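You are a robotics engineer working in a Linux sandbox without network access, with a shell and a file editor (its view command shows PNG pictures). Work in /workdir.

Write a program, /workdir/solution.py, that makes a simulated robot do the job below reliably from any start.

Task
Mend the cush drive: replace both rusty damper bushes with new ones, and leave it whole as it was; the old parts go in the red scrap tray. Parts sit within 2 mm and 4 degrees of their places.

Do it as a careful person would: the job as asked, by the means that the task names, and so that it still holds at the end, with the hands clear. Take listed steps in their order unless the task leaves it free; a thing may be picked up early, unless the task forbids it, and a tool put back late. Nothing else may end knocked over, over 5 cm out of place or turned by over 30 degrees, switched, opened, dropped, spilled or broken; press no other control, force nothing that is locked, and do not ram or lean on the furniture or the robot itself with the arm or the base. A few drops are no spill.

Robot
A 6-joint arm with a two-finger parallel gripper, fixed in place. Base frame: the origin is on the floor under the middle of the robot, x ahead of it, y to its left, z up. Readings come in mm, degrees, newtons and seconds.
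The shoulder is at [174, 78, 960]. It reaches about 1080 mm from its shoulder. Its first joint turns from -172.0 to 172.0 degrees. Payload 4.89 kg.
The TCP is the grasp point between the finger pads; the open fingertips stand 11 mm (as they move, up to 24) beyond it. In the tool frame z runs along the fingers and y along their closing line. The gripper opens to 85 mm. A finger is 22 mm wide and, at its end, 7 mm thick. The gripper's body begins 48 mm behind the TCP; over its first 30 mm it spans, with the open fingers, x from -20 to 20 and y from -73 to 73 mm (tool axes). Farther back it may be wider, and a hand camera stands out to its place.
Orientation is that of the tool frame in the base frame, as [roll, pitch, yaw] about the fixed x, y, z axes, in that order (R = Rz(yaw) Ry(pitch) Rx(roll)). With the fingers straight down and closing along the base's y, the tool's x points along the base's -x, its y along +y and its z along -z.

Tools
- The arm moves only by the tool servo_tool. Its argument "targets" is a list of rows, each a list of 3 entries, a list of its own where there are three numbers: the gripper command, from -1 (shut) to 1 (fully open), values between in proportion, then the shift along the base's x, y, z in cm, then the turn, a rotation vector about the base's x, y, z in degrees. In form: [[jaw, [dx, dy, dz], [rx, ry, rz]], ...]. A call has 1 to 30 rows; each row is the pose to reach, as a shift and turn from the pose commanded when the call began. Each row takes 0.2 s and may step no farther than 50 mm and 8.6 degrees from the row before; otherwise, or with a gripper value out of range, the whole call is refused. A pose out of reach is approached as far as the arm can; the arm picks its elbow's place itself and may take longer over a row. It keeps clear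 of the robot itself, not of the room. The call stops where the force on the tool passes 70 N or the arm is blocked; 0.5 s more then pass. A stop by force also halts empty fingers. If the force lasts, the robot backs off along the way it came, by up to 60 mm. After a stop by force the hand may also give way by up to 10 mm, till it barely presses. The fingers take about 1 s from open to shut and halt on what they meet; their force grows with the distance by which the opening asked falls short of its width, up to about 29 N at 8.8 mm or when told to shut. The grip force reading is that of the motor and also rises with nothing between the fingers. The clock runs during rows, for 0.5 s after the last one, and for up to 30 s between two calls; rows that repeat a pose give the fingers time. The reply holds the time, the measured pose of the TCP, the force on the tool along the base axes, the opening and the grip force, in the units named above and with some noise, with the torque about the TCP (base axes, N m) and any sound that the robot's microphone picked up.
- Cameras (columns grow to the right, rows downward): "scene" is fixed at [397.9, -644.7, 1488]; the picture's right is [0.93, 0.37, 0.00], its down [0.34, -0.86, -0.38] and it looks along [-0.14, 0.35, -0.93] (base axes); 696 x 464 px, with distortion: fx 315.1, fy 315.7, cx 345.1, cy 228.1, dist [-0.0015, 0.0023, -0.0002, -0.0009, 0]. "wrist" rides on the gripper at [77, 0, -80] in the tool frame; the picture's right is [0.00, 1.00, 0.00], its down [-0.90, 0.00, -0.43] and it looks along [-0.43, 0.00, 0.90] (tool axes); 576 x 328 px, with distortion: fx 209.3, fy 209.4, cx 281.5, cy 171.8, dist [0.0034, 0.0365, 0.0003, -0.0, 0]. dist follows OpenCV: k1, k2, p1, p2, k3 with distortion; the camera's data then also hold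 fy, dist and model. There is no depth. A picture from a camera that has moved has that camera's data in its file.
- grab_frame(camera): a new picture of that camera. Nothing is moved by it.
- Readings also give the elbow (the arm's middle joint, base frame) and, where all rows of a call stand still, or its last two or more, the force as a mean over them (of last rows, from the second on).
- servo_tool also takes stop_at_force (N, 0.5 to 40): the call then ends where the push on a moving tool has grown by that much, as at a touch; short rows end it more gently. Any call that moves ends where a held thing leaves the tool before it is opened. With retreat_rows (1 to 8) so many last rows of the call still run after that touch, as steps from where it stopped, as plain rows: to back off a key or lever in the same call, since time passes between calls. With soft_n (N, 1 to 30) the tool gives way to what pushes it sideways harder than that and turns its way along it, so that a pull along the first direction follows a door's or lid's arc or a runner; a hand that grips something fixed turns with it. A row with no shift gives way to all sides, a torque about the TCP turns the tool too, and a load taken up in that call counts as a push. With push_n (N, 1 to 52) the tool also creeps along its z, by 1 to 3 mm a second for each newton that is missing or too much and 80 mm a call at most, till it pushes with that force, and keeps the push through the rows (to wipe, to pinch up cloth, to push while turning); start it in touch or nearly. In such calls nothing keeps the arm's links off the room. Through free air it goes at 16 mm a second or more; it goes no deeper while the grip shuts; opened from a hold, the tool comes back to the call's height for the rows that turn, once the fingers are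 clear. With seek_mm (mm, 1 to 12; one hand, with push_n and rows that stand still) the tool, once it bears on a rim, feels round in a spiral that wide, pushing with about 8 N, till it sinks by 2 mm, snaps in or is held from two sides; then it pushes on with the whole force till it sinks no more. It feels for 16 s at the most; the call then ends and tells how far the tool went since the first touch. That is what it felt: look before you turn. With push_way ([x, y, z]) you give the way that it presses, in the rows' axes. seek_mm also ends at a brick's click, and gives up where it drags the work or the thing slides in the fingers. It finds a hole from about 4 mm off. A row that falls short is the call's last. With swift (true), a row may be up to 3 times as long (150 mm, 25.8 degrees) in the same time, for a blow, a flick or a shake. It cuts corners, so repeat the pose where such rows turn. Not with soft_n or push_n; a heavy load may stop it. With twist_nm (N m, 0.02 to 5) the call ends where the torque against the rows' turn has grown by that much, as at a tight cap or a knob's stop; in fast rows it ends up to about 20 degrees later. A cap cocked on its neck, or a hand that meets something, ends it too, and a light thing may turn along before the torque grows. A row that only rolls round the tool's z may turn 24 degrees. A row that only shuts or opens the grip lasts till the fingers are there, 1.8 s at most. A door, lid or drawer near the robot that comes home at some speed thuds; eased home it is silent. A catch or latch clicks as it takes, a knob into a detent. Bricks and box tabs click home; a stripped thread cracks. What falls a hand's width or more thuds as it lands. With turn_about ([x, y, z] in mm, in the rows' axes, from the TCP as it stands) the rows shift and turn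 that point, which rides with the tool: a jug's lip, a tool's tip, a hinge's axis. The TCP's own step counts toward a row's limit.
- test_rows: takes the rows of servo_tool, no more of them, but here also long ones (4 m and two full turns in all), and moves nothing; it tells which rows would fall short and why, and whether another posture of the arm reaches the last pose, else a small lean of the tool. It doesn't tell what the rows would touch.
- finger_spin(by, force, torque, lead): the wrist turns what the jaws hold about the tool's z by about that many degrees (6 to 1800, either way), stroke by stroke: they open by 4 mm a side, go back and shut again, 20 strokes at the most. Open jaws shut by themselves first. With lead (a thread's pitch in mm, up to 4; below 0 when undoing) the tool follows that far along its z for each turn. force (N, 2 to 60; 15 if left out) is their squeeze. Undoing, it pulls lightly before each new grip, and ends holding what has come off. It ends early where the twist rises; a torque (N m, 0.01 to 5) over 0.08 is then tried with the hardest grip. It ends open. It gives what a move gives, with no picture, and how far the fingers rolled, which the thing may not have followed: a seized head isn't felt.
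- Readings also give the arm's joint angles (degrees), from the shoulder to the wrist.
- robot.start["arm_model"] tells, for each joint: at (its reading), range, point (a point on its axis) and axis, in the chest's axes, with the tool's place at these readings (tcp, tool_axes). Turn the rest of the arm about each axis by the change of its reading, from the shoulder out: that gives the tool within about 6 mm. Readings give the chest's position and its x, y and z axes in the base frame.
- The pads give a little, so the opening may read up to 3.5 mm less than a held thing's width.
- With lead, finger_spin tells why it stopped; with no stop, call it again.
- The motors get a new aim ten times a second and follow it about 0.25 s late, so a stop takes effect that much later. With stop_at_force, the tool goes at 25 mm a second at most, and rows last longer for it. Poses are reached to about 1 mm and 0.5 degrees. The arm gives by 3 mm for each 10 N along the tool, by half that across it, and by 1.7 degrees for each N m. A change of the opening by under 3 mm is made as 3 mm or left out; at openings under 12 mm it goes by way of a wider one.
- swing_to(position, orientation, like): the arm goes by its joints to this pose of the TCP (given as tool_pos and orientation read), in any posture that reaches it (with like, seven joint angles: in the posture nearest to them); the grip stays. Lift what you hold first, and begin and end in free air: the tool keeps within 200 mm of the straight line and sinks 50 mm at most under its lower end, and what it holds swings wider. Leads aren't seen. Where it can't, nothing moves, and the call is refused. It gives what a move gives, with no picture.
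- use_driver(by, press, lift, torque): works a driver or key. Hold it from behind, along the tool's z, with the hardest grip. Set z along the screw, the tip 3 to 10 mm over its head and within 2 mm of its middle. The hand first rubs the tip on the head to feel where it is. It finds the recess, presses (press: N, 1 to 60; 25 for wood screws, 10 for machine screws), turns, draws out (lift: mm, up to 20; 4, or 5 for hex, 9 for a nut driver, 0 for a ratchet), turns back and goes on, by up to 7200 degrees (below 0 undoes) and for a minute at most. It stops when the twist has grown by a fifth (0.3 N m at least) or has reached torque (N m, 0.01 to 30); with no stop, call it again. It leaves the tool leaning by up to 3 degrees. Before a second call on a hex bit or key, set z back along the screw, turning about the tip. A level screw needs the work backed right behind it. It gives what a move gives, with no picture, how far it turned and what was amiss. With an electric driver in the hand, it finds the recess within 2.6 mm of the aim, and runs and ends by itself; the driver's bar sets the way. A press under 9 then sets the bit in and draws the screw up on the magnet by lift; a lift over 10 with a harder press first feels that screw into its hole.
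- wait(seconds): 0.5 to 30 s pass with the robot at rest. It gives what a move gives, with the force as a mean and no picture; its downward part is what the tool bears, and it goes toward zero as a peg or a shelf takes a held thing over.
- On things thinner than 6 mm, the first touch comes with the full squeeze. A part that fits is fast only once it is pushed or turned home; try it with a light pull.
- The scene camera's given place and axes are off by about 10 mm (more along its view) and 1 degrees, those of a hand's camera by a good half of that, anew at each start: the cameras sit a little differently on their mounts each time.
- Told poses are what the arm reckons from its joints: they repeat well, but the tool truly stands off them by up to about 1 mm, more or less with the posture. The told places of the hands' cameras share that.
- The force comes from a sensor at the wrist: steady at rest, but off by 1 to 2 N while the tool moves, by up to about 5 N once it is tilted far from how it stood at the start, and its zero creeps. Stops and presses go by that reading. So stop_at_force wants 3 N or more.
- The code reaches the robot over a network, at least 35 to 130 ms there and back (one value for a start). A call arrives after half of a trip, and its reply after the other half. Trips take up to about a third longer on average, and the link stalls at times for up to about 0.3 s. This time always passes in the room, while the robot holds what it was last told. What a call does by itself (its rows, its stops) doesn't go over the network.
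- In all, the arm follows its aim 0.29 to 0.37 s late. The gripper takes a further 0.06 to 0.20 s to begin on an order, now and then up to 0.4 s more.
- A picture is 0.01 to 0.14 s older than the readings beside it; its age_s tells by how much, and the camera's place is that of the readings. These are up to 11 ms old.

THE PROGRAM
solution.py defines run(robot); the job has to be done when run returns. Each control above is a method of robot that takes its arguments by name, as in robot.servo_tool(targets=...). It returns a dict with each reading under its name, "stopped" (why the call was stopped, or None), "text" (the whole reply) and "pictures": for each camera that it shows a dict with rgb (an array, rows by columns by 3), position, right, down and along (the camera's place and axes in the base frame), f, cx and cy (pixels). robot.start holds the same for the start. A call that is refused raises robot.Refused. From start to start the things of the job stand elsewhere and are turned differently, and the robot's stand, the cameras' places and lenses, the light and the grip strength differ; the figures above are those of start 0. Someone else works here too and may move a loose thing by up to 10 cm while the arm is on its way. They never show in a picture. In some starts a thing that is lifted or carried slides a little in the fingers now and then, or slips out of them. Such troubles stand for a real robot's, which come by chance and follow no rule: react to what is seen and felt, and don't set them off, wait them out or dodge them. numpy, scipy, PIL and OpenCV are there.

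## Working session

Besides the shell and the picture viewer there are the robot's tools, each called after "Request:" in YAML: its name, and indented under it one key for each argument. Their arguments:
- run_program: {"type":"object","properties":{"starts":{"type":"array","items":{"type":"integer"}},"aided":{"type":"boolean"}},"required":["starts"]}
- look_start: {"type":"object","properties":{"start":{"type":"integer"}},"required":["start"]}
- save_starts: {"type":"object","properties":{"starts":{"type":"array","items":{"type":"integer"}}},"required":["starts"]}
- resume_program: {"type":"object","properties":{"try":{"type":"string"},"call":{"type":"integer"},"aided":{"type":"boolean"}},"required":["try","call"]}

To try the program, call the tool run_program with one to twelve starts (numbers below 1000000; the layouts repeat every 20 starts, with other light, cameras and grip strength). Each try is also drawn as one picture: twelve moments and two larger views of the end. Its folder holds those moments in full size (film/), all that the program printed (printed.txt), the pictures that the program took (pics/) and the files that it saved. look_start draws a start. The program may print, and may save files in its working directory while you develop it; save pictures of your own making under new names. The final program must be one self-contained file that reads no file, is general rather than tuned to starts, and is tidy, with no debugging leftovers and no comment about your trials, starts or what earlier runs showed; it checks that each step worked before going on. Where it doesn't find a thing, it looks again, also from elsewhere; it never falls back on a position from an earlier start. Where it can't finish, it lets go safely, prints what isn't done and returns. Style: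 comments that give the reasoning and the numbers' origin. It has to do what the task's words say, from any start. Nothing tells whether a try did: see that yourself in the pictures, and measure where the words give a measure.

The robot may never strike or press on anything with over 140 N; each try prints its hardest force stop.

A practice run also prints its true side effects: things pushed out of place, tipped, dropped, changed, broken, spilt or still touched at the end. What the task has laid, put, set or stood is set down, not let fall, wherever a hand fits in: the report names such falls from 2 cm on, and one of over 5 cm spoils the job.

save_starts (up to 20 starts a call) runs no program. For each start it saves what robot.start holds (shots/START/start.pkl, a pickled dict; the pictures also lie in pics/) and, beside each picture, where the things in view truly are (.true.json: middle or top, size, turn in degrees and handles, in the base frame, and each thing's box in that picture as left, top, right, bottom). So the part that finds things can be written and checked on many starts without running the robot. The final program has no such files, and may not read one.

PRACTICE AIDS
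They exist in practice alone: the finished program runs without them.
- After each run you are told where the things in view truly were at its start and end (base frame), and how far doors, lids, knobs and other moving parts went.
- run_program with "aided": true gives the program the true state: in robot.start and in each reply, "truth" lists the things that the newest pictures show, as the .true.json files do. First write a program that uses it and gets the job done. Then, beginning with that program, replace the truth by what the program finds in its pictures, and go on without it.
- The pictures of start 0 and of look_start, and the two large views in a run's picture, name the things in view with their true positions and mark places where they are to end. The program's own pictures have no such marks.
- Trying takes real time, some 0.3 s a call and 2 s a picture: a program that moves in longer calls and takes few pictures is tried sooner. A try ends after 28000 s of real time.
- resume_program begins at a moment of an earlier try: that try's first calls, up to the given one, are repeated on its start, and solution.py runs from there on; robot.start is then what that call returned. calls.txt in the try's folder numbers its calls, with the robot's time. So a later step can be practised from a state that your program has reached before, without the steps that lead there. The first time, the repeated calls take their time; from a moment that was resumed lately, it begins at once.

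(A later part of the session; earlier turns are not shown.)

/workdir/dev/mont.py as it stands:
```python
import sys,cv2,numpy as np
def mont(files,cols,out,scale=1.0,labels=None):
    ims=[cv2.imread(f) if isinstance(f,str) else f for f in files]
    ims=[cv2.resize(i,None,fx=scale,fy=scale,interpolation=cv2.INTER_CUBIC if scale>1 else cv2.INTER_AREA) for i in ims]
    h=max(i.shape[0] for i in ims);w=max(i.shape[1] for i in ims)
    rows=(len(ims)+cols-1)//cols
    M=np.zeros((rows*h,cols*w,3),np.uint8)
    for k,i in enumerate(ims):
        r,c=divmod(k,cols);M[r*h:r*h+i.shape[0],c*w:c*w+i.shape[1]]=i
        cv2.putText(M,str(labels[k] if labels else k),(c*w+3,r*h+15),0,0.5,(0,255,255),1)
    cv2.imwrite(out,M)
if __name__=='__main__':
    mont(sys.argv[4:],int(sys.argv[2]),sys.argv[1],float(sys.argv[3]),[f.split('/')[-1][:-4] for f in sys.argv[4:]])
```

```bash
cd /workdir && cat dev/parts/50_job.py dev/parts/90_dev.py dev/lib.py
```

```text
# ---------------------------------------------------------------------------------- the job

def tray_reach(tray, points):
    """How far out from the tray's middle points lie, measured square to its sides."""
    centre, angle = tray
    offset = points - centre
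    return np.maximum(abs(offset @ heading(angle)), abs(offset @ heading(angle + 90)))


class Job:
    def __init__(self, robot):
        self.robot, self.arm = robot, Arm(robot)
        wrist = robot.start["pictures"]["wrist"]
        self.mount = Mount(wrist, self.arm.pos, self.arm.axes)
        self.cast = colour_cast(wrist)
        self.drive = None         # the axle's foot, at the height of the bench top
        self.pins = None          # direction of the first pocket
        self.map = None
        self.tray = None
        self.spares = []          # where new bushes seem to stand
        self.carrier = None       # top of the boss while the carrier is off the hub

    # ---- looking

    def look(self):
        arm = self.arm
        picture = self.robot.grab_frame(camera="wrist")["pictures"]["wrist"]
        return View(picture, self.cast, self.mount, (arm.pos, arm.axes), arm.opening, arm.holding)

    def above(self, point, height):
        """The spot `height` over the bench top at this place."""
        return at_height(point, self.drive[2] + height)

    def look_down_on(self, point, z):
        """A wide view from the TCP height `z`. The camera looks 25 degrees forward and the fingers
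        hide the picture's lower part, so the tool stands a little short of the point."""
        arm = self.arm
        yaw = arm.easy_yaw(point)
        arm.go(arm.within_reach(at_height(point + 40 * heading(yaw), z)), pointing_down(yaw), 45.0)
        return self.look()

    # ---- finding the drive, and with it the camera's true place on the hand

    def find_drive(self):
        """The sprocket's centre to about 10 mm."""
        arm = self.arm
        heights = arm.base[2] + np.arange(-260.0, 20.0, 20.0)
        scene = self.robot.start["pictures"]["scene"]
        contrast, seen = find_sprocket(View(scene, colour_cast(scene)), arm.base, 1000, heights)
        # If the fixed camera doesn't show it, the hand looks round the robot.
        start = bearing(arm.pos - arm.base)
        sweep = sorted(range(-120, 121, 40), key=lambda angle: abs(angle - start))
        guesses = [seen] if contrast > 0.25 else []
        guesses += [arm.base + 620 * heading(angle) for angle in sweep]
        # The leaflets on the benches reach to about 50 over the shoulder; the tips stay above.
        z = arm.base[2] + 100.0
        arm.rise(z)
        for guess in guesses:
            picture = self.look_down_on(guess, z).picture
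            self.cast = colour_cast(picture)
            view = View(picture, self.cast, self.mount, (arm.pos, arm.axes))
            contrast, seen = find_sprocket(view, guess, 350, heights)
            if contrast > 0.25:
                view = self.look_down_on(seen, seen[2] + 200)
                contrast, seen = find_sprocket(view, seen, 150, seen[2] + np.arange(-45, 46, 5))
                if contrast > 0.25:
                    return seen
                arm.rise(z)
        raise GiveUp("the cush drive wasn't found")

    def adjust(self, views, boss, height_error):
        """Fit the camera's mount and the boss's place to its sightings from all `views`."""
        for search in (22.0, 3.0):
            sightings = [(view, find_rings(view, boss, BOSS_EDGES, search)) for view in views]
            sightings = [(view, view.project(ring[0])) for view, ring in sightings if ring]
            if len(sightings) < 6:
                raise GiveUp("the carrier's boss can't be made out")
            level = boss[2]

            def misses(x):
                # Weights: 0.2 pixel a sighting; the mount is told to about 5 mm and 0.6 degrees.
                self.mount.correction = x[:6]
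                off = [(view.project(x[6:]) - pixel) / 0.2 for view, pixel in sightings]
                return np.concatenate(off + [x[:3] / 5, x[3:6] / 0.6, [(x[8] - level) / height_error]])

            fit = least_squares(misses, np.concatenate([self.mount.correction, boss]),
                                loss="soft_l1", f_scale=2.0)
            self.mount.correction, boss = fit.x[:6], fit.x[6:]
            print('adjust', len(sightings), fit.x.round(2), np.std(fit.fun[:-7]).round(2))  # DEV
        return boss

    def measure_drive(self):
        """Sight the boss from all round, which also shows how the camera sits on the hand. With
        the tool upright the pictures can't tell the camera's height from the boss's, so the
        fingertips then feel for the sprocket."""
        arm = self.arm
        arm.open(85)
        boss = self.find_drive() + DISC_DROP * UP
        easy = arm.easy_yaw(boss)
        views = []
        for spin, back, side, up in ((0, 0, 0, 120), (-80, 0, -50, 95), (-80, 0, 0, 55),
                                     (0, -60, 0, 60), (80, 0, 0, 55), (80, 0, 50, 95),
                                     (40, 10, 0, 110), (0, 0, 0, 50)):
            axes = pointing_down(easy + spin)
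            arm.go(arm.within_reach(boss + axes @ [back, side, -up]), axes)
            views.append(self.look())
            if len(views) == 1:
                contrast, seen = find_sprocket(views[0], boss, 120,
                                               boss[2] - DISC_DROP + np.arange(-21, 22, 3))
                boss = seen + DISC_DROP * UP
        boss = self.adjust(views, boss, 30.0)
        turns = [carrier_turn(view, boss) for view in views]
        self.pins = float(np.degrees(np.angle(np.exp(4j * np.radians(turns)).sum())) / 4)
        print('turns', np.round(turns, 2), self.pins)  # DEV
        felt = self.feel_carrier(boss, self.pins, 25.0)
        if felt is None:
            raise GiveUp("the carrier isn't where it was seen")
        self.mount.correction[2] -= felt - boss[2]
        boss = self.adjust(views, at_height(boss, felt), 0.1)
        self.drive = boss - BOSS_SEATED * UP

    def feel_carrier(self, boss, pins, doubt):
        """The height of the boss's top, from a touch on the sprocket on both sides of it."""
        arm = self.arm
        arm.open(55)
        touch = boss + (tip_reach(55) - DISC_DROP) * UP
        arm.go(touch + (doubt + 12) * UP, pointing_down(self.carrier_yaw(boss, pins)))
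        met = arm.feel(touch - doubt * UP, 4.0)
        felt = arm.pos[2] - tip_reach(arm.opening) + DISC_DROP
        arm.rise(arm.aim[2] + 45)
        return felt if met else None

    def carrier_yaw(self, boss, pins):
        """The easiest yaw at which the fingers come down between the bolt heads."""
        easy = self.arm.easy_yaw(boss)
        return easy + wrap(pins + 45 - easy, 90.0)

    # ---- the bench

    def survey(self):
        """Map the bench from above, going on to wherever most of it is still far from a view."""
        arm = self.arm
        z = self.drive[2] + 300.0
        arm.rise(z, 30.0)
        arm.open(85)
        views, stops = [], [self.drive]
        disc = np.linalg.norm(level_grid(np.zeros(3), 150, BenchMap.CELL), axis=-1) < 150
        while len(views) < min(len(stops), 7):
            views.append(self.look_down_on(stops[-1], z))
            bench = self.map = BenchMap(views, self.drive)
            wanted = ((bench.room(~(bench.free & bench.top)) < 20) & (bench.distance(self.drive) < 540)
                      & (bench.distance(arm.base) < arm.reach(self.drive[2] + 60)))
            for stop in stops:
                wanted &= bench.distance(stop) > 150
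            gain = correlate(wanted, disc / disc.sum()) * wanted
            if gain.max() > 0.15:
                stops.append(bench.grid[peak(gain)])
        print('stops', (np.array(stops) - self.drive).round()[:, :2].tolist())  # DEV
        self.tray = find_tray(views, self.drive, 620, self.drive)
        if self.tray is None:
            raise GiveUp("the scrap tray wasn't found")
        self.spares = [place for place in self.map.small_things(self.known())
                       if apart(place, arm.base) < arm.reach(place[2] + 60) + 15]

    def known(self):
        """The map's cells under the drive's base plate, the tray and the parked carrier."""
        grid = self.map.grid
        cells = tray_reach(self.tray, grid) < TRAY_SIDE / 2 + 6
        cells |= tray_reach((self.drive, self.pins + 45), grid) < HUB_R + 4
        if self.carrier is not None:
            cells |= self.map.distance(self.carrier) < DISC_R + 3
        return cells

    def parking_place(self, avoid=()):
        """The nearest roomy spot for the carrier. Its pins need bench under them; its sprocket
        may hang over the bench's edge, but must leave the fingers room round the new bushes."""
        bench, arm = self.map, self.arm
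        taken = (bench.top & ~bench.free) | self.known()
        room = np.minimum(bench.room(~taken) - DISC_R, bench.room(bench.top) - POCKET_CIRCLE - 22)
        for place in list(self.spares[:2]) + list(avoid):
            room = np.minimum(room, bench.distance(place) - DISC_R - BUSH_R - 12)
        out = bench.distance(arm.base)
        room[out > arm.reach(self.drive[2] + 200) - 5] = -1.0
        # Beyond the drive stand the leaflets, so going farther out costs extra.
        score = (np.minimum(room, 25.0) - bench.distance(self.drive) / 25.0
                 - np.maximum(out - apart(self.drive, arm.base) - 60, 0) / 8.0)
        score[room < 3.0] = -1e3
        if score.max() <= -1e3:
            return None
        print('park', bench.grid[peak(score)].round(), room[peak(score)].round())  # DEV
        return bench.grid[peak(score)]

    # ---- the carrier

    def cross_to(self, point, axes, height=CROSSING):
        """Up, across and down to a hover over `point`."""
        arm = self.arm
        z = self.drive[2] + height
        arm.rise(z)
        arm.go(arm.within_reach(at_height(point, z)), axes)

    def grip_carrier(self, boss, pins):
        arm = self.arm
        axes = pointing_down(self.carrier_yaw(boss, pins))
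        self.cross_to(boss, axes)
        arm.open(55)
        arm.go(boss + 32 * UP)
        # The tips stay 2 over the sprocket; as they shut they reach on into its recess.
        met = arm.feel(boss + (tip_reach(55) + 2.0 - DISC_DROP) * UP, 5.0)
        if not met and arm.shut_on(2 * BOSS_R):
            return True
        arm.open(60)
        return False

    def remove_carrier(self):
        arm = self.arm
        place = self.parking_place()
        if place is None:
            raise GiveUp("there is no room for the carrier")
        boss = self.above(self.drive, BOSS_SEATED)
        if not self.grip_carrier(boss, self.pins):
            raise GiveUp("no grip")
        self.look()
        grip = arm.aim[2] - boss[2]
        lifted = self.drive[2] + AXLE_TOP + CARRIER_H + 14 + grip
        arm.go(at_height(arm.aim, lifted), step=8.0)
        self.look()
        arm.go(at_height(place, lifted), step=20.0)
        self.look()
        arm.go(self.above(place, CARRIER_H + grip + 45), step=15.0)
        arm.feel(self.above(place, CARRIER_H + grip - 8), 6.0)
        print('set', arm.pos - self.above(place, CARRIER_H + grip))
        arm.open(60)
        arm.rise(self.drive[2] + CROSSING)
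        self.carrier = self.above(place, CARRIER_H)

    def find_carrier(self):
        arm = self.arm
        boss = self.carrier
        axes = pointing_down(arm.easy_yaw(boss))
        self.cross_to(boss, axes, 200)
        arm.open(85)
        view = self.look()
        contrast, seen = find_sprocket(view, boss, 220, [boss[2] - DISC_DROP])
        if contrast < 0.25:
            raise GiveUp("carrier lost")
        boss = at_height(seen, boss[2])
        self.cross_to(boss - 20 * axes[:, 0], axes)
        arm.go(arm.within_reach(at_height(arm.aim, boss[2] + 75)))
        view = self.look()
        ring = find_rings(view, boss, BOSS_EDGES, 15)
        if not ring:
            raise GiveUp("carrier's ring lost")
        return ring[0], self.pins + wrap(carrier_turn(view, ring[0]) - self.pins, 90.0)

    def refit_carrier(self):
        arm = self.arm
        boss, pins = self.find_carrier()
        print('carrier', boss, pins)
        if not self.grip_carrier(boss, pins):
            raise GiveUp("no grip")
        self.look()
        grip = arm.aim[2] - boss[2]
        lifted = self.drive[2] + AXLE_TOP + CARRIER_H + 14 + grip
        arm.go(at_height(arm.aim, lifted), step=8.0)
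        self.look()
        arm.go(at_height(self.drive, lifted), turn((self.pins - pins) * UP) @ arm.aim_axes, 20.0)
        self.look()
        seat = self.above(self.drive, BOSS_SEATED + grip)
        arm.feel(seat - 4 * UP, 15.0)
        print('seat', arm.pos - seat)
        self.look()
        arm.open(55)
        felt = self.feel_carrier(seat - grip * UP, self.pins, 3.0)
        print('felt', felt - seat[2] + grip)
        arm.rise(self.drive[2] + 220)
        self.look()

    # ---- the bushes

    def pocket(self, index):
        """The top of a bush that is home in this pocket."""
        return self.above(self.drive + POCKET_CIRCLE * heading(self.pins + 90 * index), BUSH_SEATED)

    def pocket_axes(self, index):
        """The fingers close along the pockets' circle, where the axle leaves them room."""
        easy = self.arm.easy_yaw(self.drive)
        return pointing_down(easy + wrap(self.pins + 90 * index - easy, 180.0))

    def inspect(self):
        """What each pocket holds. The camera stands right over the axle, which then hides none."""
        arm = self.arm
        axes = pointing_down(arm.easy_yaw(self.drive))
        self.cross_to(self.drive - 50 * axes[:, 0], axes)
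        arm.open(85)
        view = self.look()
        states = []
        for index in range(4):
            top = self.pocket(index)
            print('  rust', round(rusty_share(view, top), 2))  # DEV
            if rusty_share(view, top) > 0.4:
                states.append("rusty")
            else:
                states.append("sound" if find_rings(view, top, BUSH_EDGES, 3.0) else "empty")
        print(states)  # DEV
        return states

    def grip_bush(self, top, axes, opening):
        arm = self.arm
        self.cross_to(top, axes)
        arm.open(opening)
        arm.go(top + 36 * UP)
        met = arm.feel(top + (tip_reach(2 * BUSH_R) - BUSH_GRIP) * UP, 5.0)
        if not met and arm.shut_on(2 * BUSH_R):
            return True
        arm.open(opening)
        return False

    def scrap(self, index):
        arm = self.arm
        if not self.grip_bush(self.pocket(index), self.pocket_axes(index), 44):
            raise GiveUp("no grip")
        self.look()
        arm.go(self.above(arm.aim, CROSSING), step=10.0)
        self.look()
        centre = self.tray[0]
        axes = pointing_down(arm.easy_yaw(centre))
        self.cross_to(centre - 20 * axes[:, 0], axes)
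        view = self.look()
        tray = find_tray([view], centre, 200, self.drive)
        if tray is None:
            raise GiveUp("tray lost")
        self.tray, centre = tray, tray[0]
        share, rust = find_rust([view], self.above(centre, TRAY_FLOOR + 20), 70)
        print('tray', tray, share, rust)
        away = bearing(centre - rust) if share > 0.35 else arm.easy_yaw(centre) + 180
        easy = arm.easy_yaw(centre)
        spot = centre + 24 * heading(away)
        self.cross_to(spot, pointing_down(easy + wrap(away - easy, 180.0)))
        down = self.above(spot, TRAY_FLOOR + BUSH_H + tip_reach(2 * BUSH_R) - BUSH_GRIP)
        arm.go(down + 45 * UP)
        arm.feel(down - 6 * UP, 4.0)
        print('down', arm.pos - down)
        arm.open(44)
        arm.rise(self.drive[2] + CROSSING)

    def bench_yaw(self, place):
        """The yaw nearest the easy one that keeps the hand clear of the known things."""
        easy = self.arm.easy_yaw(place)
        # Posts as (place, radius, height); the tray counts as a ring of posts along its rim.
        posts = [(self.drive, HUB_R + 4, BUSH_SEATED), (self.drive, 8.0, AXLE_TOP)]
        posts += [(other, BUSH_R, BUSH_H) for other in self.spares if apart(other, place) > 25]
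        if self.carrier is not None:
            posts += [(self.carrier, DISC_R, CARRIER_H - DISC_DROP), (self.carrier, BOSS_R, CARRIER_H)]
        centre, angle = self.tray
        for side in range(0, 360, 90):
            posts += [(centre + TRAY_SIDE / 2 * heading(angle + side) + t * heading(angle + side + 90),
                       3.0, TRAY_RIM) for t in range(-60, 61, 15)]
        # The hand's outline, heights from the bench: tips, knuckles, body and camera.
        hand = np.vstack([box((-11, 11), (-33, 33), (18,)), box((-14, 14), (-45, 45), (50,)),
                          box((-20, 20), (-73, 73), (80,)), box((60, 100), (-25, 25), (100,))])

        def merit(yaw):
            points = place + hand[:, :1] * heading(yaw) + hand[:, 1:2] * heading(yaw + 90)
            gap = min(max(apart(point, at) - radius, z - height)
                      for point, z in zip(points, hand[:, 2]) for at, radius, height in posts)
            return min(gap, 15.0) - abs(yaw - easy) / 30

        return max(easy + np.arange(-120, 121, 15), key=merit)

    def take_spare(self):
        arm = self.arm
        while self.spares:
            top = self.above(self.spares[0], BUSH_H)
            axes = pointing_down(self.bench_yaw(top))
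            self.cross_to(top, axes)
            arm.open(85)
            view = self.look()
            ring = find_rings(view, top, BUSH_EDGES, 25) or find_rings(view, top, BUSH_EDGES, 140)
            if ring:
                self.cross_to(ring[0], pointing_down(self.bench_yaw(ring[0])))
                arm.go(arm.within_reach(ring[0] + 60 * UP))
                ring = find_rings(self.look(), ring[0], BUSH_EDGES, 8)
            self.spares.pop(0)
            if ring:
                top = ring[0]
                print('spare', ring)
                arm.open(48)
                arm.go(top + 36 * UP)
                met = arm.feel(top + (tip_reach(2 * BUSH_R) - BUSH_GRIP) * UP, 5.0)
                if not met and arm.shut_on(2 * BUSH_R):
                    return
                arm.open(48)
        raise GiveUp("no spare")

    def fit(self, index):
        arm = self.arm
        self.take_spare()
        self.look()
        top = self.pocket(index)
        arm.rise(self.drive[2] + CROSSING, 10.0)
        self.look()
        self.cross_to(top, self.pocket_axes(index))
        seat = top + (tip_reach(2 * BUSH_R) - BUSH_GRIP) * UP
        arm.go(seat + 40 * UP)
        self.look()
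        arm.feel(seat - 4 * UP, 15.0)
        print('seat', arm.pos - seat)
        arm.open(44)
        arm.rise(self.drive[2] + CROSSING)

    def do(self):
        self.measure_drive()
        self.survey()
        self.remove_carrier()
        for _ in range(8):
            states = self.inspect()
            if "rusty" in states:
                self.scrap(states.index("rusty"))
            elif "empty" in states:
                self.fit(states.index("empty"))
            else:
                break
        self.refit_carrier()
        print("Done")


def run(robot):
    job = Job(robot)
    try:
        job.do()
    except (GiveUp, Slipped) as why:
        print("Not done:", repr(why))
        aftermath(job)  # DEV




# DEV logging wrapper
import pickle, sys, traceback
QUALITY = []
DROP = ((1, 2, 3, 4, 3, 4), ('across', 'across', 'across', 'up', 'down'), (0.0, 1.0))
SEED = 0
import builtins
_f = open('dev.txt', 'w')
def print(*a):
    builtins.print(*a, file=_f, flush=True)
    if a and str(a[0]).startswith(('Not done', 'Done', 'The ', 'A ')): builtins.print(*a)
LOG = []
_look = Job.look
def _logged(self, *a, **k):
    v = _look(self, *a, **k)
    tag = sys._getframe(1).f_code.co_name
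    LOG.append(dict(tag=tag, pic=v.picture, p=self.arm.pos.copy(), R=self.arm.axes.copy(), opening=self.arm.opening,
                    held=self.arm.holding, corr=self.mount.correction.copy(), truth=TRUTH[0]))
    if QUALITY: print('   q', QUALITY); QUALITY.clear()
    print(f'[view {len(LOG)-1} {tag} call {CALLS[0]}]')
    return v
Job.look = _logged
TRUTH = [None]; CALLS = [0]; JOB = []
_init = Job.__init__
def _init2(self, robot): _init(self, robot); JOB.append(self)
Job.__init__ = _init2
class _Spy:
    def __init__(s, robot):
        s.r = robot; s.start = robot.start; s.Refused = robot.Refused
        s.dropped = s.was = False; s.carry = -1
        rng = np.random.default_rng(int(abs(np.sum(robot.start['pictures']['wrist']['position']) * 1000 + robot.start['pictures']['wrist']['f'] * 100)) + SEED)
        if DROP: s.plan = (rng.choice(DROP[0]), rng.choice(DROP[1]), rng.uniform(*DROP[2]))
    def grab_frame(s, **k):
        rep = s.r.grab_frame(**k); CALLS[0] += 1; TRUTH[0] = rep.get('truth'); return rep
    def servo_tool(s, **k):
        drop = False
        if DROP and JOB and JOB[0].arm.holding and not s.dropped:
            arm = JOB[0].arm
            if not s.was: s.carry += 1; s.rows = 0
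            rows = k['targets']; last = np.array(rows[-1][1]) * 10
            kind = 'across' if np.hypot(*last[:2]) > 40 else 'up' if last[2] > 20 else 'down' if last[2] < -20 else ''
            if s.carry == s.plan[0] and kind == s.plan[1]:
                n = int(s.plan[2] * len(rows)); jaw = (arm.holding + 9) / 42.5 - 1
                k = dict(targets=rows[:n] + [[jaw] + r[1:] for r in rows[n:n + 3]]); drop = s.dropped = True
                print('DROP', s.plan)
        s.was = bool(JOB and JOB[0].arm.holding)
        rep = s.r.servo_tool(**k); CALLS[0] += 1
        if drop: rep = dict(rep, stopped='the held thing left the tool; the commanded pose is now the measured one'); JOB[0].arm.jaw = JOB[0].arm.holding + 9
        o = {a: b for a, b in k.items() if a != 'targets'}
        f = sys._getframe(1); names = []
        while f and len(names) < 9: names.append(f.f_code.co_name); f = f.f_back
        who = [n for n in names if n not in ('send', 'travel', 'go', 'stay', 'feel', 'rise')][0]
        print(f" {CALLS[0]} {who} n={len(k['targets'])} {o or ''} p={rep['tool_pos']} o={rep['orientation']} F={rep['contact_force']} w={rep['opening']} {(rep['stopped'] or '')[:60]} {rep.get('sound','')}{[l for l in rep['text'].splitlines() if 'sound' in l or 'heard' in l] or ''}")
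        return rep
    def __getattr__(s, n):
        def call(**k): CALLS[0] += 1; return getattr(s.r, n)(**k)
        return call
_run = run
def run(robot):
    try:
        _run(_Spy(robot))
    finally:
        if QUALITY: print('   q', QUALITY)
        j = JOB[0]
        state = {k: v for k, v in j.__dict__.items() if k not in ('robot', 'arm', 'map', 'mount') and not callable(v)}
        state = {k: v for k, v in state.items() if isinstance(v, (np.ndarray, float, int, tuple, type(None))) or k in ('spares', 'pockets')}
        pickle.dump(dict(log=LOG, start=robot.start, state=state, told=(j.mount.told_pos, j.mount.told_axes), corr=j.mount.correction), open('log.pkl', 'wb'))
def aftermath(job):
    arm = job.arm; arm.holding = None
    if job.drive is None: return
    arm.open(85); arm.stay(5); at = arm.aim.copy(); arm.rise(job.drive[2] + 290)
    v = job.look_down_on(at, job.drive[2] + 290)
    for t in TRUTH[0] or []:
        if 'bush' in t['name'] or 'carrier' in t['name']:
            d = np.array(t['centre']) - job.drive
            if not (t['tilt'] < 3 and (abs(d[2] - 67) < 2 or abs(d[2] - 19) < 2)): builtins.print(t['name'], d.round(), 'r', np.hypot(*d[:2]).round(), 'tilt', t['tilt'])
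    easy = arm.easy_yaw(at)
    for spin in (-70, 70, 0):
        axes = pointing_down(easy + spin)
        arm.go(arm.within_reach(job.above(at, 215)), axes); job.look()
import pickle,json,time,sys,glob,os
QUALITY=[]
for f in sorted(glob.glob('/workdir/dev/parts/[1-7]*.py')): exec(compile(open(f).read(),f,'exec'))
from mont import mont
def load(run,dz=0):
    D=pickle.load(open(f'/workdir/runs/{run}/log.pkl','rb')); L=D['log']
    m=Mount.__new__(Mount); m.told_pos,m.told_axes=D['told']; m.correction=D['corr'].copy(); m.correction[2]+=dz
    V=[View(e['pic'],D['state']['cast'],m,(e['p'],e['R']),e['opening'],e['held']) for e in L]
    return D,L,V,m
def bgr(v): return v.picture['rgb'][:,:,::-1].copy()
def ortho(v,c,half,cell,axes=np.eye(3)):
    read,seen=v.lookup(level_grid(np.asarray(c,float),half,cell,axes))
    return np.dstack([read(np.ascontiguousarray(v.picture['rgb'][:,:,k]),cv2.INTER_CUBIC) for k in (2,1,0)])
```

View /workdir/start0/pics/000_scene.png

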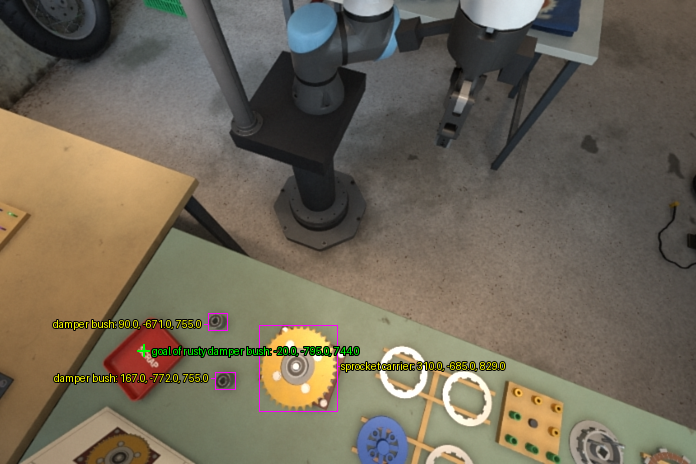

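```bash
cd /workdir && ls runs runs/011_start9 runs/009_start10 && cat runs/009_start10/dev.txt | cut -c1-220 | head -150; cat dev/t6.py dev/t11.py dev/t12.py
```

```text
runs:
002_start1
003_start1
004_start1
005_start1
006_start1
007_start0
007_start10
007_start11
007_start13
007_start15
007_start16
007_start17
007_start2
007_start3
007_start5
007_start6
007_start8
008_start0
008_start10
008_start13
008_start16
008_start4
008_start7
009_start10
009_start13
009_start16
009_start2
010_start0
010_start1
010_start3
010_start4
010_start5
010_start6
010_start7
010_start8
011_start11
011_start12
011_start14
011_start15
011_start17
011_start18
011_start19
011_start9
012_start20
012_start21
012_start23
012_start24
012_start25
012_start26
012_start27
012_start28
012_start29
012_start31
012_start32
012_start35
013_start20
014_start41
014_start42
014_start43
014_start45
014_start50
014_start51
014_start52
014_start53
014_start54
014_start57
014_start58
014_start59

runs/009_start10:
calls.txt
dev.txt
film
film.png
log.pkl
pics
printed.txt
solution.py

runs/011_start9:
calls.txt
dev.txt
film
film.png
log.pkl
pics
printed.txt
solution.py
 1 look_down_on n=11  p=[263.1, 745.1, 1059.1] o=[180.0, -0.1, -105.2] F=[0.0, 0.0, -0.9] w=85.2  
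[view 0 look_down_on call 2]
 3 look_down_on n=1  p=[258.8, 760.6, 1040.4] o=[-179.9, -0.1, -104.7] F=[0.7, -0.2, -0.9] w=85.2  
[view 1 look_down_on call 4]
 5 measure_drive n=3  p=[264.2, 780.1, 973.2] o=[-179.9, -0.2, -104.7] F=[0.3, 0.2, 0.1] w=85.2  
[view 2 measure_drive call 6]
 7 measure_drive n=12  p=[259.9, 730.1, 950.6] o=[-179.9, 0.2, 175.2] F=[0.0, 0.3, -0.2] w=85.2  
[view 3 measure_drive call 8]
 9 measure_drive n=3  p=[264.0, 779.8, 911.3] o=[-179.9, 0.2, 175.3] F=[0.3, -0.1, -0.5] w=85.2  
[view 4 measure_drive call 10]
 11 measure_drive n=12  p=[278.9, 838.1, 916.3] o=[179.9, 0.0, -104.6] F=[-0.3, -1.1, -0.2] w=85.2  
[view 5 measure_drive call 12]
 13 measure_drive n=12  p=[263.9, 779.6, 911.3] o=[-180.0, 0.1, -24.6] F=[0.0, 0.3, -0.6] w=85.2  
[view 6 measure_drive call 14]
 15 measure_drive n=3  p=[242.8, 734.1, 951.0] o=[-180.0, 0.1, -24.6] F=[0.2, -0.1, -1.1] w=85.2  
[view 7 measure_drive call 16]
 17 measure_drive n=6  p=[268.1, 771.0, 965.4] o=[179.9, 0.0, -64.5] F=[-0.3, -0.3, -0.9] w=85.2  
[view 8 measure_drive call 18]
 19 measure_drive n=6  p=[263.8, 779.9, 905.9] o=[179.8, -0.2, -104.7] F=[0.6, -0.6, -0.2] w=85.2  
[view 9 measure_drive call 20]
adjust 8 [ 2.1000e+00 -1.0900e+00  3.8000e-01 -1.0000e-02  2.3000e-01 -4.8000e-01
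  2.6500e+02  7.7464e+02  8.5915e+02] 0.4
adjust 8 [ 2.1000e+00 -1.1000e+00  2.9000e-01 -1.0000e-02  2.2000e-01 -4.8000e-01
  2.6500e+02  7.7464e+02  8.5925e+02] 0.42
turns [0.2  0.12 0.15 0.17 0.16 0.11 0.15 0.09] 0.14375211098883792
 21 open n=1  p=[263.9, 779.8, 906.0] o=[179.8, -0.2, -104.7] F=[0.7, -0.7, 0.1] w=55.2  
 22 feel_carrier n=5  p=[264.9, 774.5, 898.3] o=[-180.0, -0.1, -134.9] F=[-0.5, 0.4, -0.6] w=55.2  
 23 feel_carrier n=25 {'stop_at_force': 4.0} p=[264.7, 774.6, 858.3] o=[180.0, -0.1, -134.8] F=[0.8, 0.5, -0.1] w=55.2 stopped in row 19: the force on the tool changed by as much  
 24 feel_carrier n=3  p=[264.5, 774.7, 903.4] o=[180.0, -0.1, -134.8] F=[0.2, -0.1, -1.2] w=55.2  
adjust 8 [ 2.1100e+00 -1.1100e+00  3.1800e+00 -1.0000e-02  2.3000e-01 -4.8000e-01
  2.6499e+02  7.7464e+02  8.5635e+02] 0.41
adjust 8 [ 2.1100e+00 -1.1100e+00  3.1800e+00 -1.0000e-02  2.3000e-01 -4.8000e-01
  2.6499e+02  7.7464e+02  8.5635e+02] 0.41
 25 survey n=5  p=[264.6, 774.7, 1040.4] o=[180.0, -0.1, -134.8] F=[0.0, 0.2, -0.6] w=55.2  
 26 open n=1  p=[264.6, 774.7, 1040.6] o=[180.0, -0.1, -134.8] F=[0.1, 0.2, -0.9] w=85.2  
 27 look_down_on n=5  p=[259.8, 754.8, 1040.2] o=[-180.0, 0.0, -104.9] F=[0.4, 0.1, 0.4] w=85.2  
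   q [(0.85, 1.0, [0.22]), (0.85, 1.0, [0.32]), (0.87, 1.0, [0.42]), (0.81, 1.0, [0.51]), (0.85, 1.0, [0.48]), (0.83, 1.0, [0.32]), (0.83, 1.0, [0.33]), (0.85, 1.0, [0.5]), (0.83, 1.0, [-0.12]), (0.84, 1.0, [-0.07]), (0.
[view 10 look_down_on call 28]
 29 look_down_on n=5  p=[381.4, 614.4, 1040.0] o=[-179.9, 0.3, -117.3] F=[0.5, -0.3, -0.3] w=85.2  
   q [('tray', 0.56)]
[view 11 look_down_on call 30]
 31 look_down_on n=5  p=[501.8, 474.1, 1040.1] o=[179.9, 0.1, -133.0] F=[0.0, 0.3, -1.0] w=85.2  
[view 12 look_down_on call 32]
park [472. 757. 740.] 19.0
 33 cross_to n=14  p=[264.5, 775.0, 914.4] o=[-180.0, -0.1, -134.9] F=[0.2, -0.9, -0.7] w=85.2  
 34 open n=1  p=[264.8, 774.8, 914.5] o=[-179.9, -0.1, -135.0] F=[0.4, -0.7, -1.0] w=55.2  
 35 grip_carrier n=1  p=[265.0, 774.9, 888.4] o=[-179.9, -0.1, -135.0] F=[0.2, 0.3, -0.6] w=55.2  
 36 grip_carrier n=12 {'stop_at_force': 5.0} p=[265.0, 774.8, 860.3] o=[-179.9, -0.1, -135.0] F=[0.0, -0.4, -0.3] w=55.2  
 37 shut_on n=1  p=[265.0, 774.7, 860.3] o=[-179.9, -0.1, -135.0] F=[-0.2, -0.2, -0.5] w=42.0  
   q [('tray', 0.78), ('thing', [628.0, 622.0, 740.0], 0.89), ('thing', [340.0, 661.0, 740.0], 0.87), ('thing', [10.0, 982.0, 740.0], 0.65), ('thing', [106.0, 886.0, 740.0], 0.64), ('thing', [-44.0, 934.0, 740.0], 0.63),
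[view 13 remove_carrier call 38]
 39 remove_carrier n=9  p=[264.8, 774.8, 927.9] o=[-179.9, -0.1, -135.0] F=[0.0, -0.3, -6.7] w=42.0  
[view 14 remove_carrier call 40]
 41 remove_carrier n=11  p=[471.7, 756.9, 927.9] o=[-179.9, -0.1, -135.0] F=[-0.3, 0.0, -6.1] w=42.0  
[view 15 remove_carrier call 42]
 43 remove_carrier n=6  p=[472.1, 756.9, 843.4] o=[-179.9, -0.1, -135.0] F=[0.1, -0.2, -5.5] w=42.0  
 44 remove_carrier n=22 {'stop_at_force': 6.0} p=[472.0, 756.9, 798.5] o=[-179.9, -0.1, -135.0] F=[0.5, 0.7, -4.7] w=42.0 stopped in row 22: the force on the tool changed by as much  
set [0.00596773 0.26300115 0.15764206]
 45 open n=1  p=[472.1, 756.3, 798.6] o=[-179.9, -0.1, -135.0] F=[0.3, 0.2, -0.5] w=60.7  
 46 remove_carrier n=8  p=[471.8, 756.7, 915.0] o=[-179.9, 0.0, -135.0] F=[0.2, 0.4, -0.6] w=60.7  
 47 cross_to n=7  p=[277.6, 823.1, 914.6] o=[-179.9, -0.1, -104.9] F=[-0.6, -0.1, -1.1] w=60.7  
 48 open n=1  p=[277.6, 823.0, 914.6] o=[180.0, -0.1, -104.9] F=[-0.4, 0.1, -1.0] w=85.2  
[view 16 inspect call 49]
  rust 0.99
  rust 0.0
  rust 1.0
  rust 0.0
['rusty', 'sound', 'rusty', 'sound']
 50 cross_to n=11  p=[307.2, 774.4, 914.8] o=[-180.0, 0.1, -179.7] F=[0.2, 0.6, -0.8] w=85.2  
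 51 open n=1  p=[307.5, 774.3, 914.5] o=[-180.0, 0.1, -179.7] F=[0.5, 0.6, -0.7] w=43.9  
 52 grip_bush n=2  p=[307.7, 774.8, 859.3] o=[-179.9, 0.1, -179.7] F=[0.5, 0.1, -0.4] w=43.9  
 53 grip_bush n=10 {'stop_at_force': 5.0} p=[307.2, 774.0, 835.9] o=[-179.9, 0.1, -179.7] F=[-0.3, -0.3, 0.1] w=43.9  
 54 shut_on n=1  p=[307.2, 774.3, 836.1] o=[-179.9, 0.1, -179.7] F=[0.3, -0.3, 2.4] w=31.9  
   q [(0.77, 0.94, [-0.11, 0.25, -0.01]), (0.79, 0.95, [0.53, 0.05, 0.08])]
[view 17 scrap call 55]
 56 scrap n=8  p=[307.1, 774.1, 914.8] o=[-179.9, 0.1, -179.7] F=[-0.4, 0.8, -2.5] w=31.9  
[view 18 scrap call 57]
 58 cross_to n=9  p=[455.9, 593.4, 914.7] o=[179.7, 0.2, -123.9] F=[-0.2, 0.0, -1.4] w=31.9  
[view 19 scrap call 59]
tray (array([444.99403227, 576.63699885, 740.35294743]), np.float64(54.0)) 0.02763126604259014 [388.99403227 536.63699885 764.35294743]
 60 cross_to n=1  p=[458.3, 596.4, 914.7] o=[179.7, 0.2, -123.9] F=[0.3, -0.3, -1.3] w=31.9  
 61 scrap n=3  p=[458.2, 596.1, 832.8] o=[-179.9, 0.1, -123.9] F=[0.8, 0.1, -0.8] w=31.9  
 62 scrap n=21 {'stop_at_force': 4.0} p=[458.5, 596.4, 788.1] o=[-179.9, 0.1, -123.9] F=[0.4, 0.5, 0.2] w=31.9 stopped in row 21: the force on the tool changed by as much  
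down [ 0.17473454 -0.19390798  0.44705257]
 63 open n=1  p=[458.5, 596.4, 788.1] o=[-179.9, 0.1, -123.9] F=[0.3, 0.2, 0.1] w=43.7  
 64 scrap n=9  p=[458.1, 596.4, 915.2] o=[-179.9, 0.1, -123.9] F=[0.1, 0.1, -1.0] w=43.7  
 65 cross_to n=10  p=[277.4, 823.0, 915.3] o=[180.0, -0.3, -104.6] F=[0.5, -0.1, -0.7] w=43.7  
 66 open n=1  p=[277.5, 822.9, 914.9] o=[179.9, -0.3, -104.6] F=[0.3, -0.1, -1.1] w=84.7  
   q [('tray', 0.75)]
[view 20 inspect call 67]
  rust 0.0
  rust 0.0
  rust 1.0
  rust 0.0
['empty', 'sound', 'rusty', 'sound']
 68 cross_to n=11  p=[223.5, 774.8, 915.3] o=[-180.0, 0.0, -179.9] F=[1.0, 0.7, -0.2] w=84.7  
 69 open n=1  p=[223.6, 774.7, 915.3] o=[-180.0, 0.0, -179.9] F=[1.0, 0.8, -0.1] w=44.9  
 70 grip_bush n=2  p=[223.3, 774.4, 859.3] o=[-180.0, 0.0, -179.9] F=[-0.2, 0.0, 0.0] w=44.9  
 71 grip_bush n=10 {'stop_at_force': 5.0} p=[223.5, 774.6, 835.9] o=[-180.0, 0.0, -179.9] F=[0.2, 0.0, -0.6] w=44.9  
 72 shut_on n=1  p=[223.4, 774.6, 835.9] o=[-180.0, 0.0, -179.9] F=[0.0, 0.0, -0.6] w=31.9  
   q [(0.25, 0.53, [-0.77, -0.24, 0.93]), (0.76, 1.0, [-0.07, 0.25, -0.04]), (0.77, 0.96, [0.57, 0.09, 0.08])]
[view 21 scrap call 73]
 74 scrap n=8  p=[223.2, 774.3, 914.5] o=[-180.0, 0.0, -179.9] F=[0.7, 0.4, -1.9] w=31.9  
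[view 22 scrap call 75]
 76 cross_to n=10  p=[455.9, 593.3, 914.3] o=[180.0, -0.2, -123.7] F=[-0.3, 0.7, -1.1] w=31.9  
[view 23 scrap call 77]
tray (array([444.99403227, 576.63699885, 740.35294743]), np.float64(54.0)) 0.792145848274231 [458.99403227 598.63699885 764.35294743]
 78 cross_to n=2  p=[431.7, 556.1, 914.0] o=[-179.9, -0.1, -122.6] F=[1.2, 0.5, -1.2] w=31.9  
 79 scrap n=3  p=[432.3, 556.9, 832.9] o=[-179.9, -0.1, -122.6] F=[-0.2, 0.0, -1.0] w=31.9  
 80 scrap n=21 {'stop_at_force': 4.0} p=[432.5, 556.8, 787.5] o=[-179.9, -0.1, -122.6] F=[-0.8, 0.3, -0.3] w=31.9 stopped in row 21: the force on the tool changed by as much  
down [ 0.39097954  0.41087685 -0.15294743]
 81 open n=1  p=[432.4, 556.8, 787.5] o=[-179.9, -0.1, -122.6] F=[-0.9, 0.3, -0.5] w=43.7  
 82 scrap n=9  p=[431.8, 556.5, 914.9] o=[-179.9, -0.1, -122.6] F=[-0.1, 0.1, -1.0] w=43.7  
 83 cross_to n=11  p=[277.4, 822.6, 914.4] o=[180.0, 0.2, -104.8] F=[0.4, -0.1, -0.3] w=43.7  
 84 open n=1  p=[277.5, 822.7, 915.2] o=[180.0, 0.3, -104.8] F=[0.4, -0.4, -0.3] w=85.2  
   q [('tray', 0.68)]
[view 24 inspect call 85]
  rust 0.0
  rust 0.0
  rust 0.0
  rust 0.0
['empty', 'sound', 'empty', 'sound']
 86 cross_to n=14  p=[628.0, 621.8, 914.9] o=[179.6, 0.2, -132.2] F=[0.0, 0.6, -0.9] w=85.2  
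   q [(0.24, 0.57, [-0.09, -0.88, 0.96]), (0.77, 0.95, [-0.14, 0.22, 0.02]), (0.23, 0.34, [-0.15, 0.22, 0.53]), (0.78, 0.95, [0.44, 0.05, 0.1])]
[view 25 take_spare call 87]
 88 take_spare n=3  p=[633.4, 623.7, 831.6] o=[179.7, 0.2, -132.2] F=[-0.3, 0.8, -0.6] w=85.2  
   q [(0.72, 0.99, [-0.37, 0.39, -0.36])]
[view 26 take_spare call 89]
spare (array([633.16926953, 623.4375708 , 771.35294743]), np.float64(0.9927699521663047))
 90 open n=1  p=[633.1, 623.8, 831.8] o=[179.7, 0.2, -132.2] F=[-0.3, 0.7, -0.3] w=48.5  
 91 take_spare n=1  p=[632.7, 623.3, 807.3] o=[179.7, 0.2, -132.2] F=[0.2, 0.9, -0.5] w=48.5  
 92 take_spare n=10 {'stop_at_force': 5.0} p=[633.0, 623.6, 783.9] o=[179.7, 0.2, -132.2] F=[0.5, 0.1, 0.2] w=48.5  
 93 shut_on n=1  p=[633.0, 623.6, 784.1] o=[179.7, 0.2, -132.2] F=[-0.1, -0.1, 0.0] w=31.9  
   q [(0.76, 0.94, [-0.3, 0.15, -0.06])]
[view 27 fit call 94]
 95 fit n=14  p=[633.3, 623.6, 915.1] o=[179.9, -0.1, -132.2] F=[0.1, 0.1, -1.8] w=31.9  
[view 28 fit call 96]
 97 cross_to n=12  p=[307.0, 774.9, 914.3] o=[-179.8, -0.2, -179.8] F=[-0.1, -0.6, -1.3] w=31.9  
 98 fit n=2  p=[307.0, 774.8, 875.2] o=[-179.8, -0.2, -179.8] F=[-0.2, -0.3, -0.9] w=31.9  
[view 29 fit call 99]
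 100 fit n=18 {'stop_at_force': 15.0} p=[307.1, 774.9, 836.0] o=[-180.0, -0.1, -179.8] F=[-0.8, -2.0, 7.9] w=31.9  
seat [0.10609992 0.15762546 0.34705257]
 101 open n=1  p=[307.1, 774.9, 836.0] o=[-179.9, -0.2, -179.8] F=[0.2, 0.1, 0.3] w=43.9  
 102 fit n=6  p=[306.8, 774.7, 913.9] o=[-179.9, -0.1, -179.8] F=[-0.1, -0.3, -0.8] w=43.9  
 103 cross_to n=11  p=[277.9, 822.3, 914.1] o=[-179.7, -0.2, -105.1] F=[0.3, -0.3, -0.8] w=43.9  
 104 open n=1  p=[278.0, 822.3, 914.1] o=[-180.0, -0.1, -105.1] F=[0.4, 0.1, -1.0] w=84.7  
[view 30 inspect call 105]
  rust 0.0
  rust 0.0
  rust 0.0
import sys; sys.path.insert(0,'/workdir/dev')
from lib import *
runs={int(r.split('start')[1]):os.path.basename(r) for r in sorted(glob.glob('/workdir/runs/009_*')+glob.glob('/workdir/runs/01[01]_*'))}
ims=[];lab=[]
for s in map(int,sys.argv[1:]):
    D,L,V,m=load(runs[s]); S=D['state']; drive=S['drive']
    last=max(i for i,e in enumerate(L) if e['tag']=='measure_drive')
    vs=[v for i,(v,e) in enumerate(zip(V,L)) if e['tag']=='look_down_on' and i>last]
    B=BenchMap(vs,drive)
    tot=np.zeros(B.grid.shape);cnt=np.zeros(B.grid.shape[:2])
    for v in vs:
        read,seen=v.lookup(B.grid)
        tot+=np.dstack([read(np.ascontiguousarray(v.picture['rgb'][:,:,k])) for k in (2,1,0)])*seen[...,None];cnt+=seen
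    im=(tot/np.maximum(cnt,1)[...,None]).astype(np.uint8)
    im[B.top&~B.free,0]=255
    im[~B.top]//=2
    def px(p): return (int((p[0]-B.grid[0,0,0])/3),int((p[1]-B.grid[0,0,1])/3))
    if S['carrier'] is not None: cv2.circle(im,px(S['carrier']),25,(0,255,255),1)
    cv2.circle(im,px([60,0]),int(870/3),(255,255,255),1)
    ims.append(im);lab.append(s)
mont(ims,4,'/workdir/dev/a.png',1.0,lab)
import sys; sys.path.insert(0,'/workdir/dev')
from lib import *
np.set_printoptions(linewidth=250,precision=1,suppress=True)
ims=[]
for s in (23,24,35,27,28,31,32,21,25):
    D,L,V,m=load('012_start%d'%s); S=D['state']; drive=S['drive']
    t=[t for t in L[-4]['truth'] if 'carrier' in t['name']][0]
    t0=time.time()
    con,seen=find_sprocket(V[-4],at_height(L[-4]['p'],0),320,drive[2]+np.arange(30,141,10))
    vs=V[-3:]
    layers=[(np.clip((v.yellow-0.42)/0.15,-1,1)*v.clear).astype(np.float32) for v in vs]
    q,c,ax=fit_cylinder(vs,layers,[(seen,UP)],73,6)
    boss=c+21*ax
    QUALITY.clear()
    rings=[(v,find_rings(v,boss,BOSS_EDGES,10,tilted(ax))) for v in vs]
    rings=[(v,r[0]) for v,r in rings if r]
    b2=cross_rays(*zip(*rings)) if len(rings)>1 else None
    print(s,'con %.2f'%con,seen-c,'q %.2f'%q,'tilt %.1f'%tilt_of(ax),'true',t['tilt'],'centre err',c-6*ax-t['centre'],'ring err',None if b2 is None else b2-27*ax-t['centre'],[x[:2] for x in QUALITY],'%.1fs'%(time.time()-t0))
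import sys; sys.path.insert(0,'/workdir/dev')
from lib import *
ims=[]
for s in (45,52,57,41,59,53):
    D,L,V,m=load('014_start%d'%s); S=D['state']; drive=S['drive']
    t=[t for e in L[-4:] for t in e['truth'] if 'bush' in t['name'] and (t['tilt']>20 or abs(t['centre'][2]-781)<3)][0]
    for v in V[-3:]:
        u,w=np.round(v.project(np.array(t['centre']))).astype(int); h=40
        def crop(a): return cv2.copyMakeBorder(a,200,200,200,200,cv2.BORDER_CONSTANT)[w+200-h:w+200+h,u+200-h:u+200+h]
        g=np.clip(128+(0.06-(v.yellow-v.red)/2)*2000,0,255).astype(np.uint8)
        ims.append(crop(bgr(v)))
        if s in (45,52,57): ims+= [crop(np.dstack([g]*3)),crop(np.dstack([(255-bare_bench(v)*255).astype(np.uint8)]*3))]
        else: ims+=[crop(np.dstack([(rust_brown(v)*255).astype(np.uint8)]*3)),crop(np.dstack([np.clip(x*400,0,255).astype(np.uint8) for x in (v.yellow*0,v.yellow,v.red)]))]
mont(ims,9,'/workdir/dev/a.png',2.2,['']*len(ims))
```

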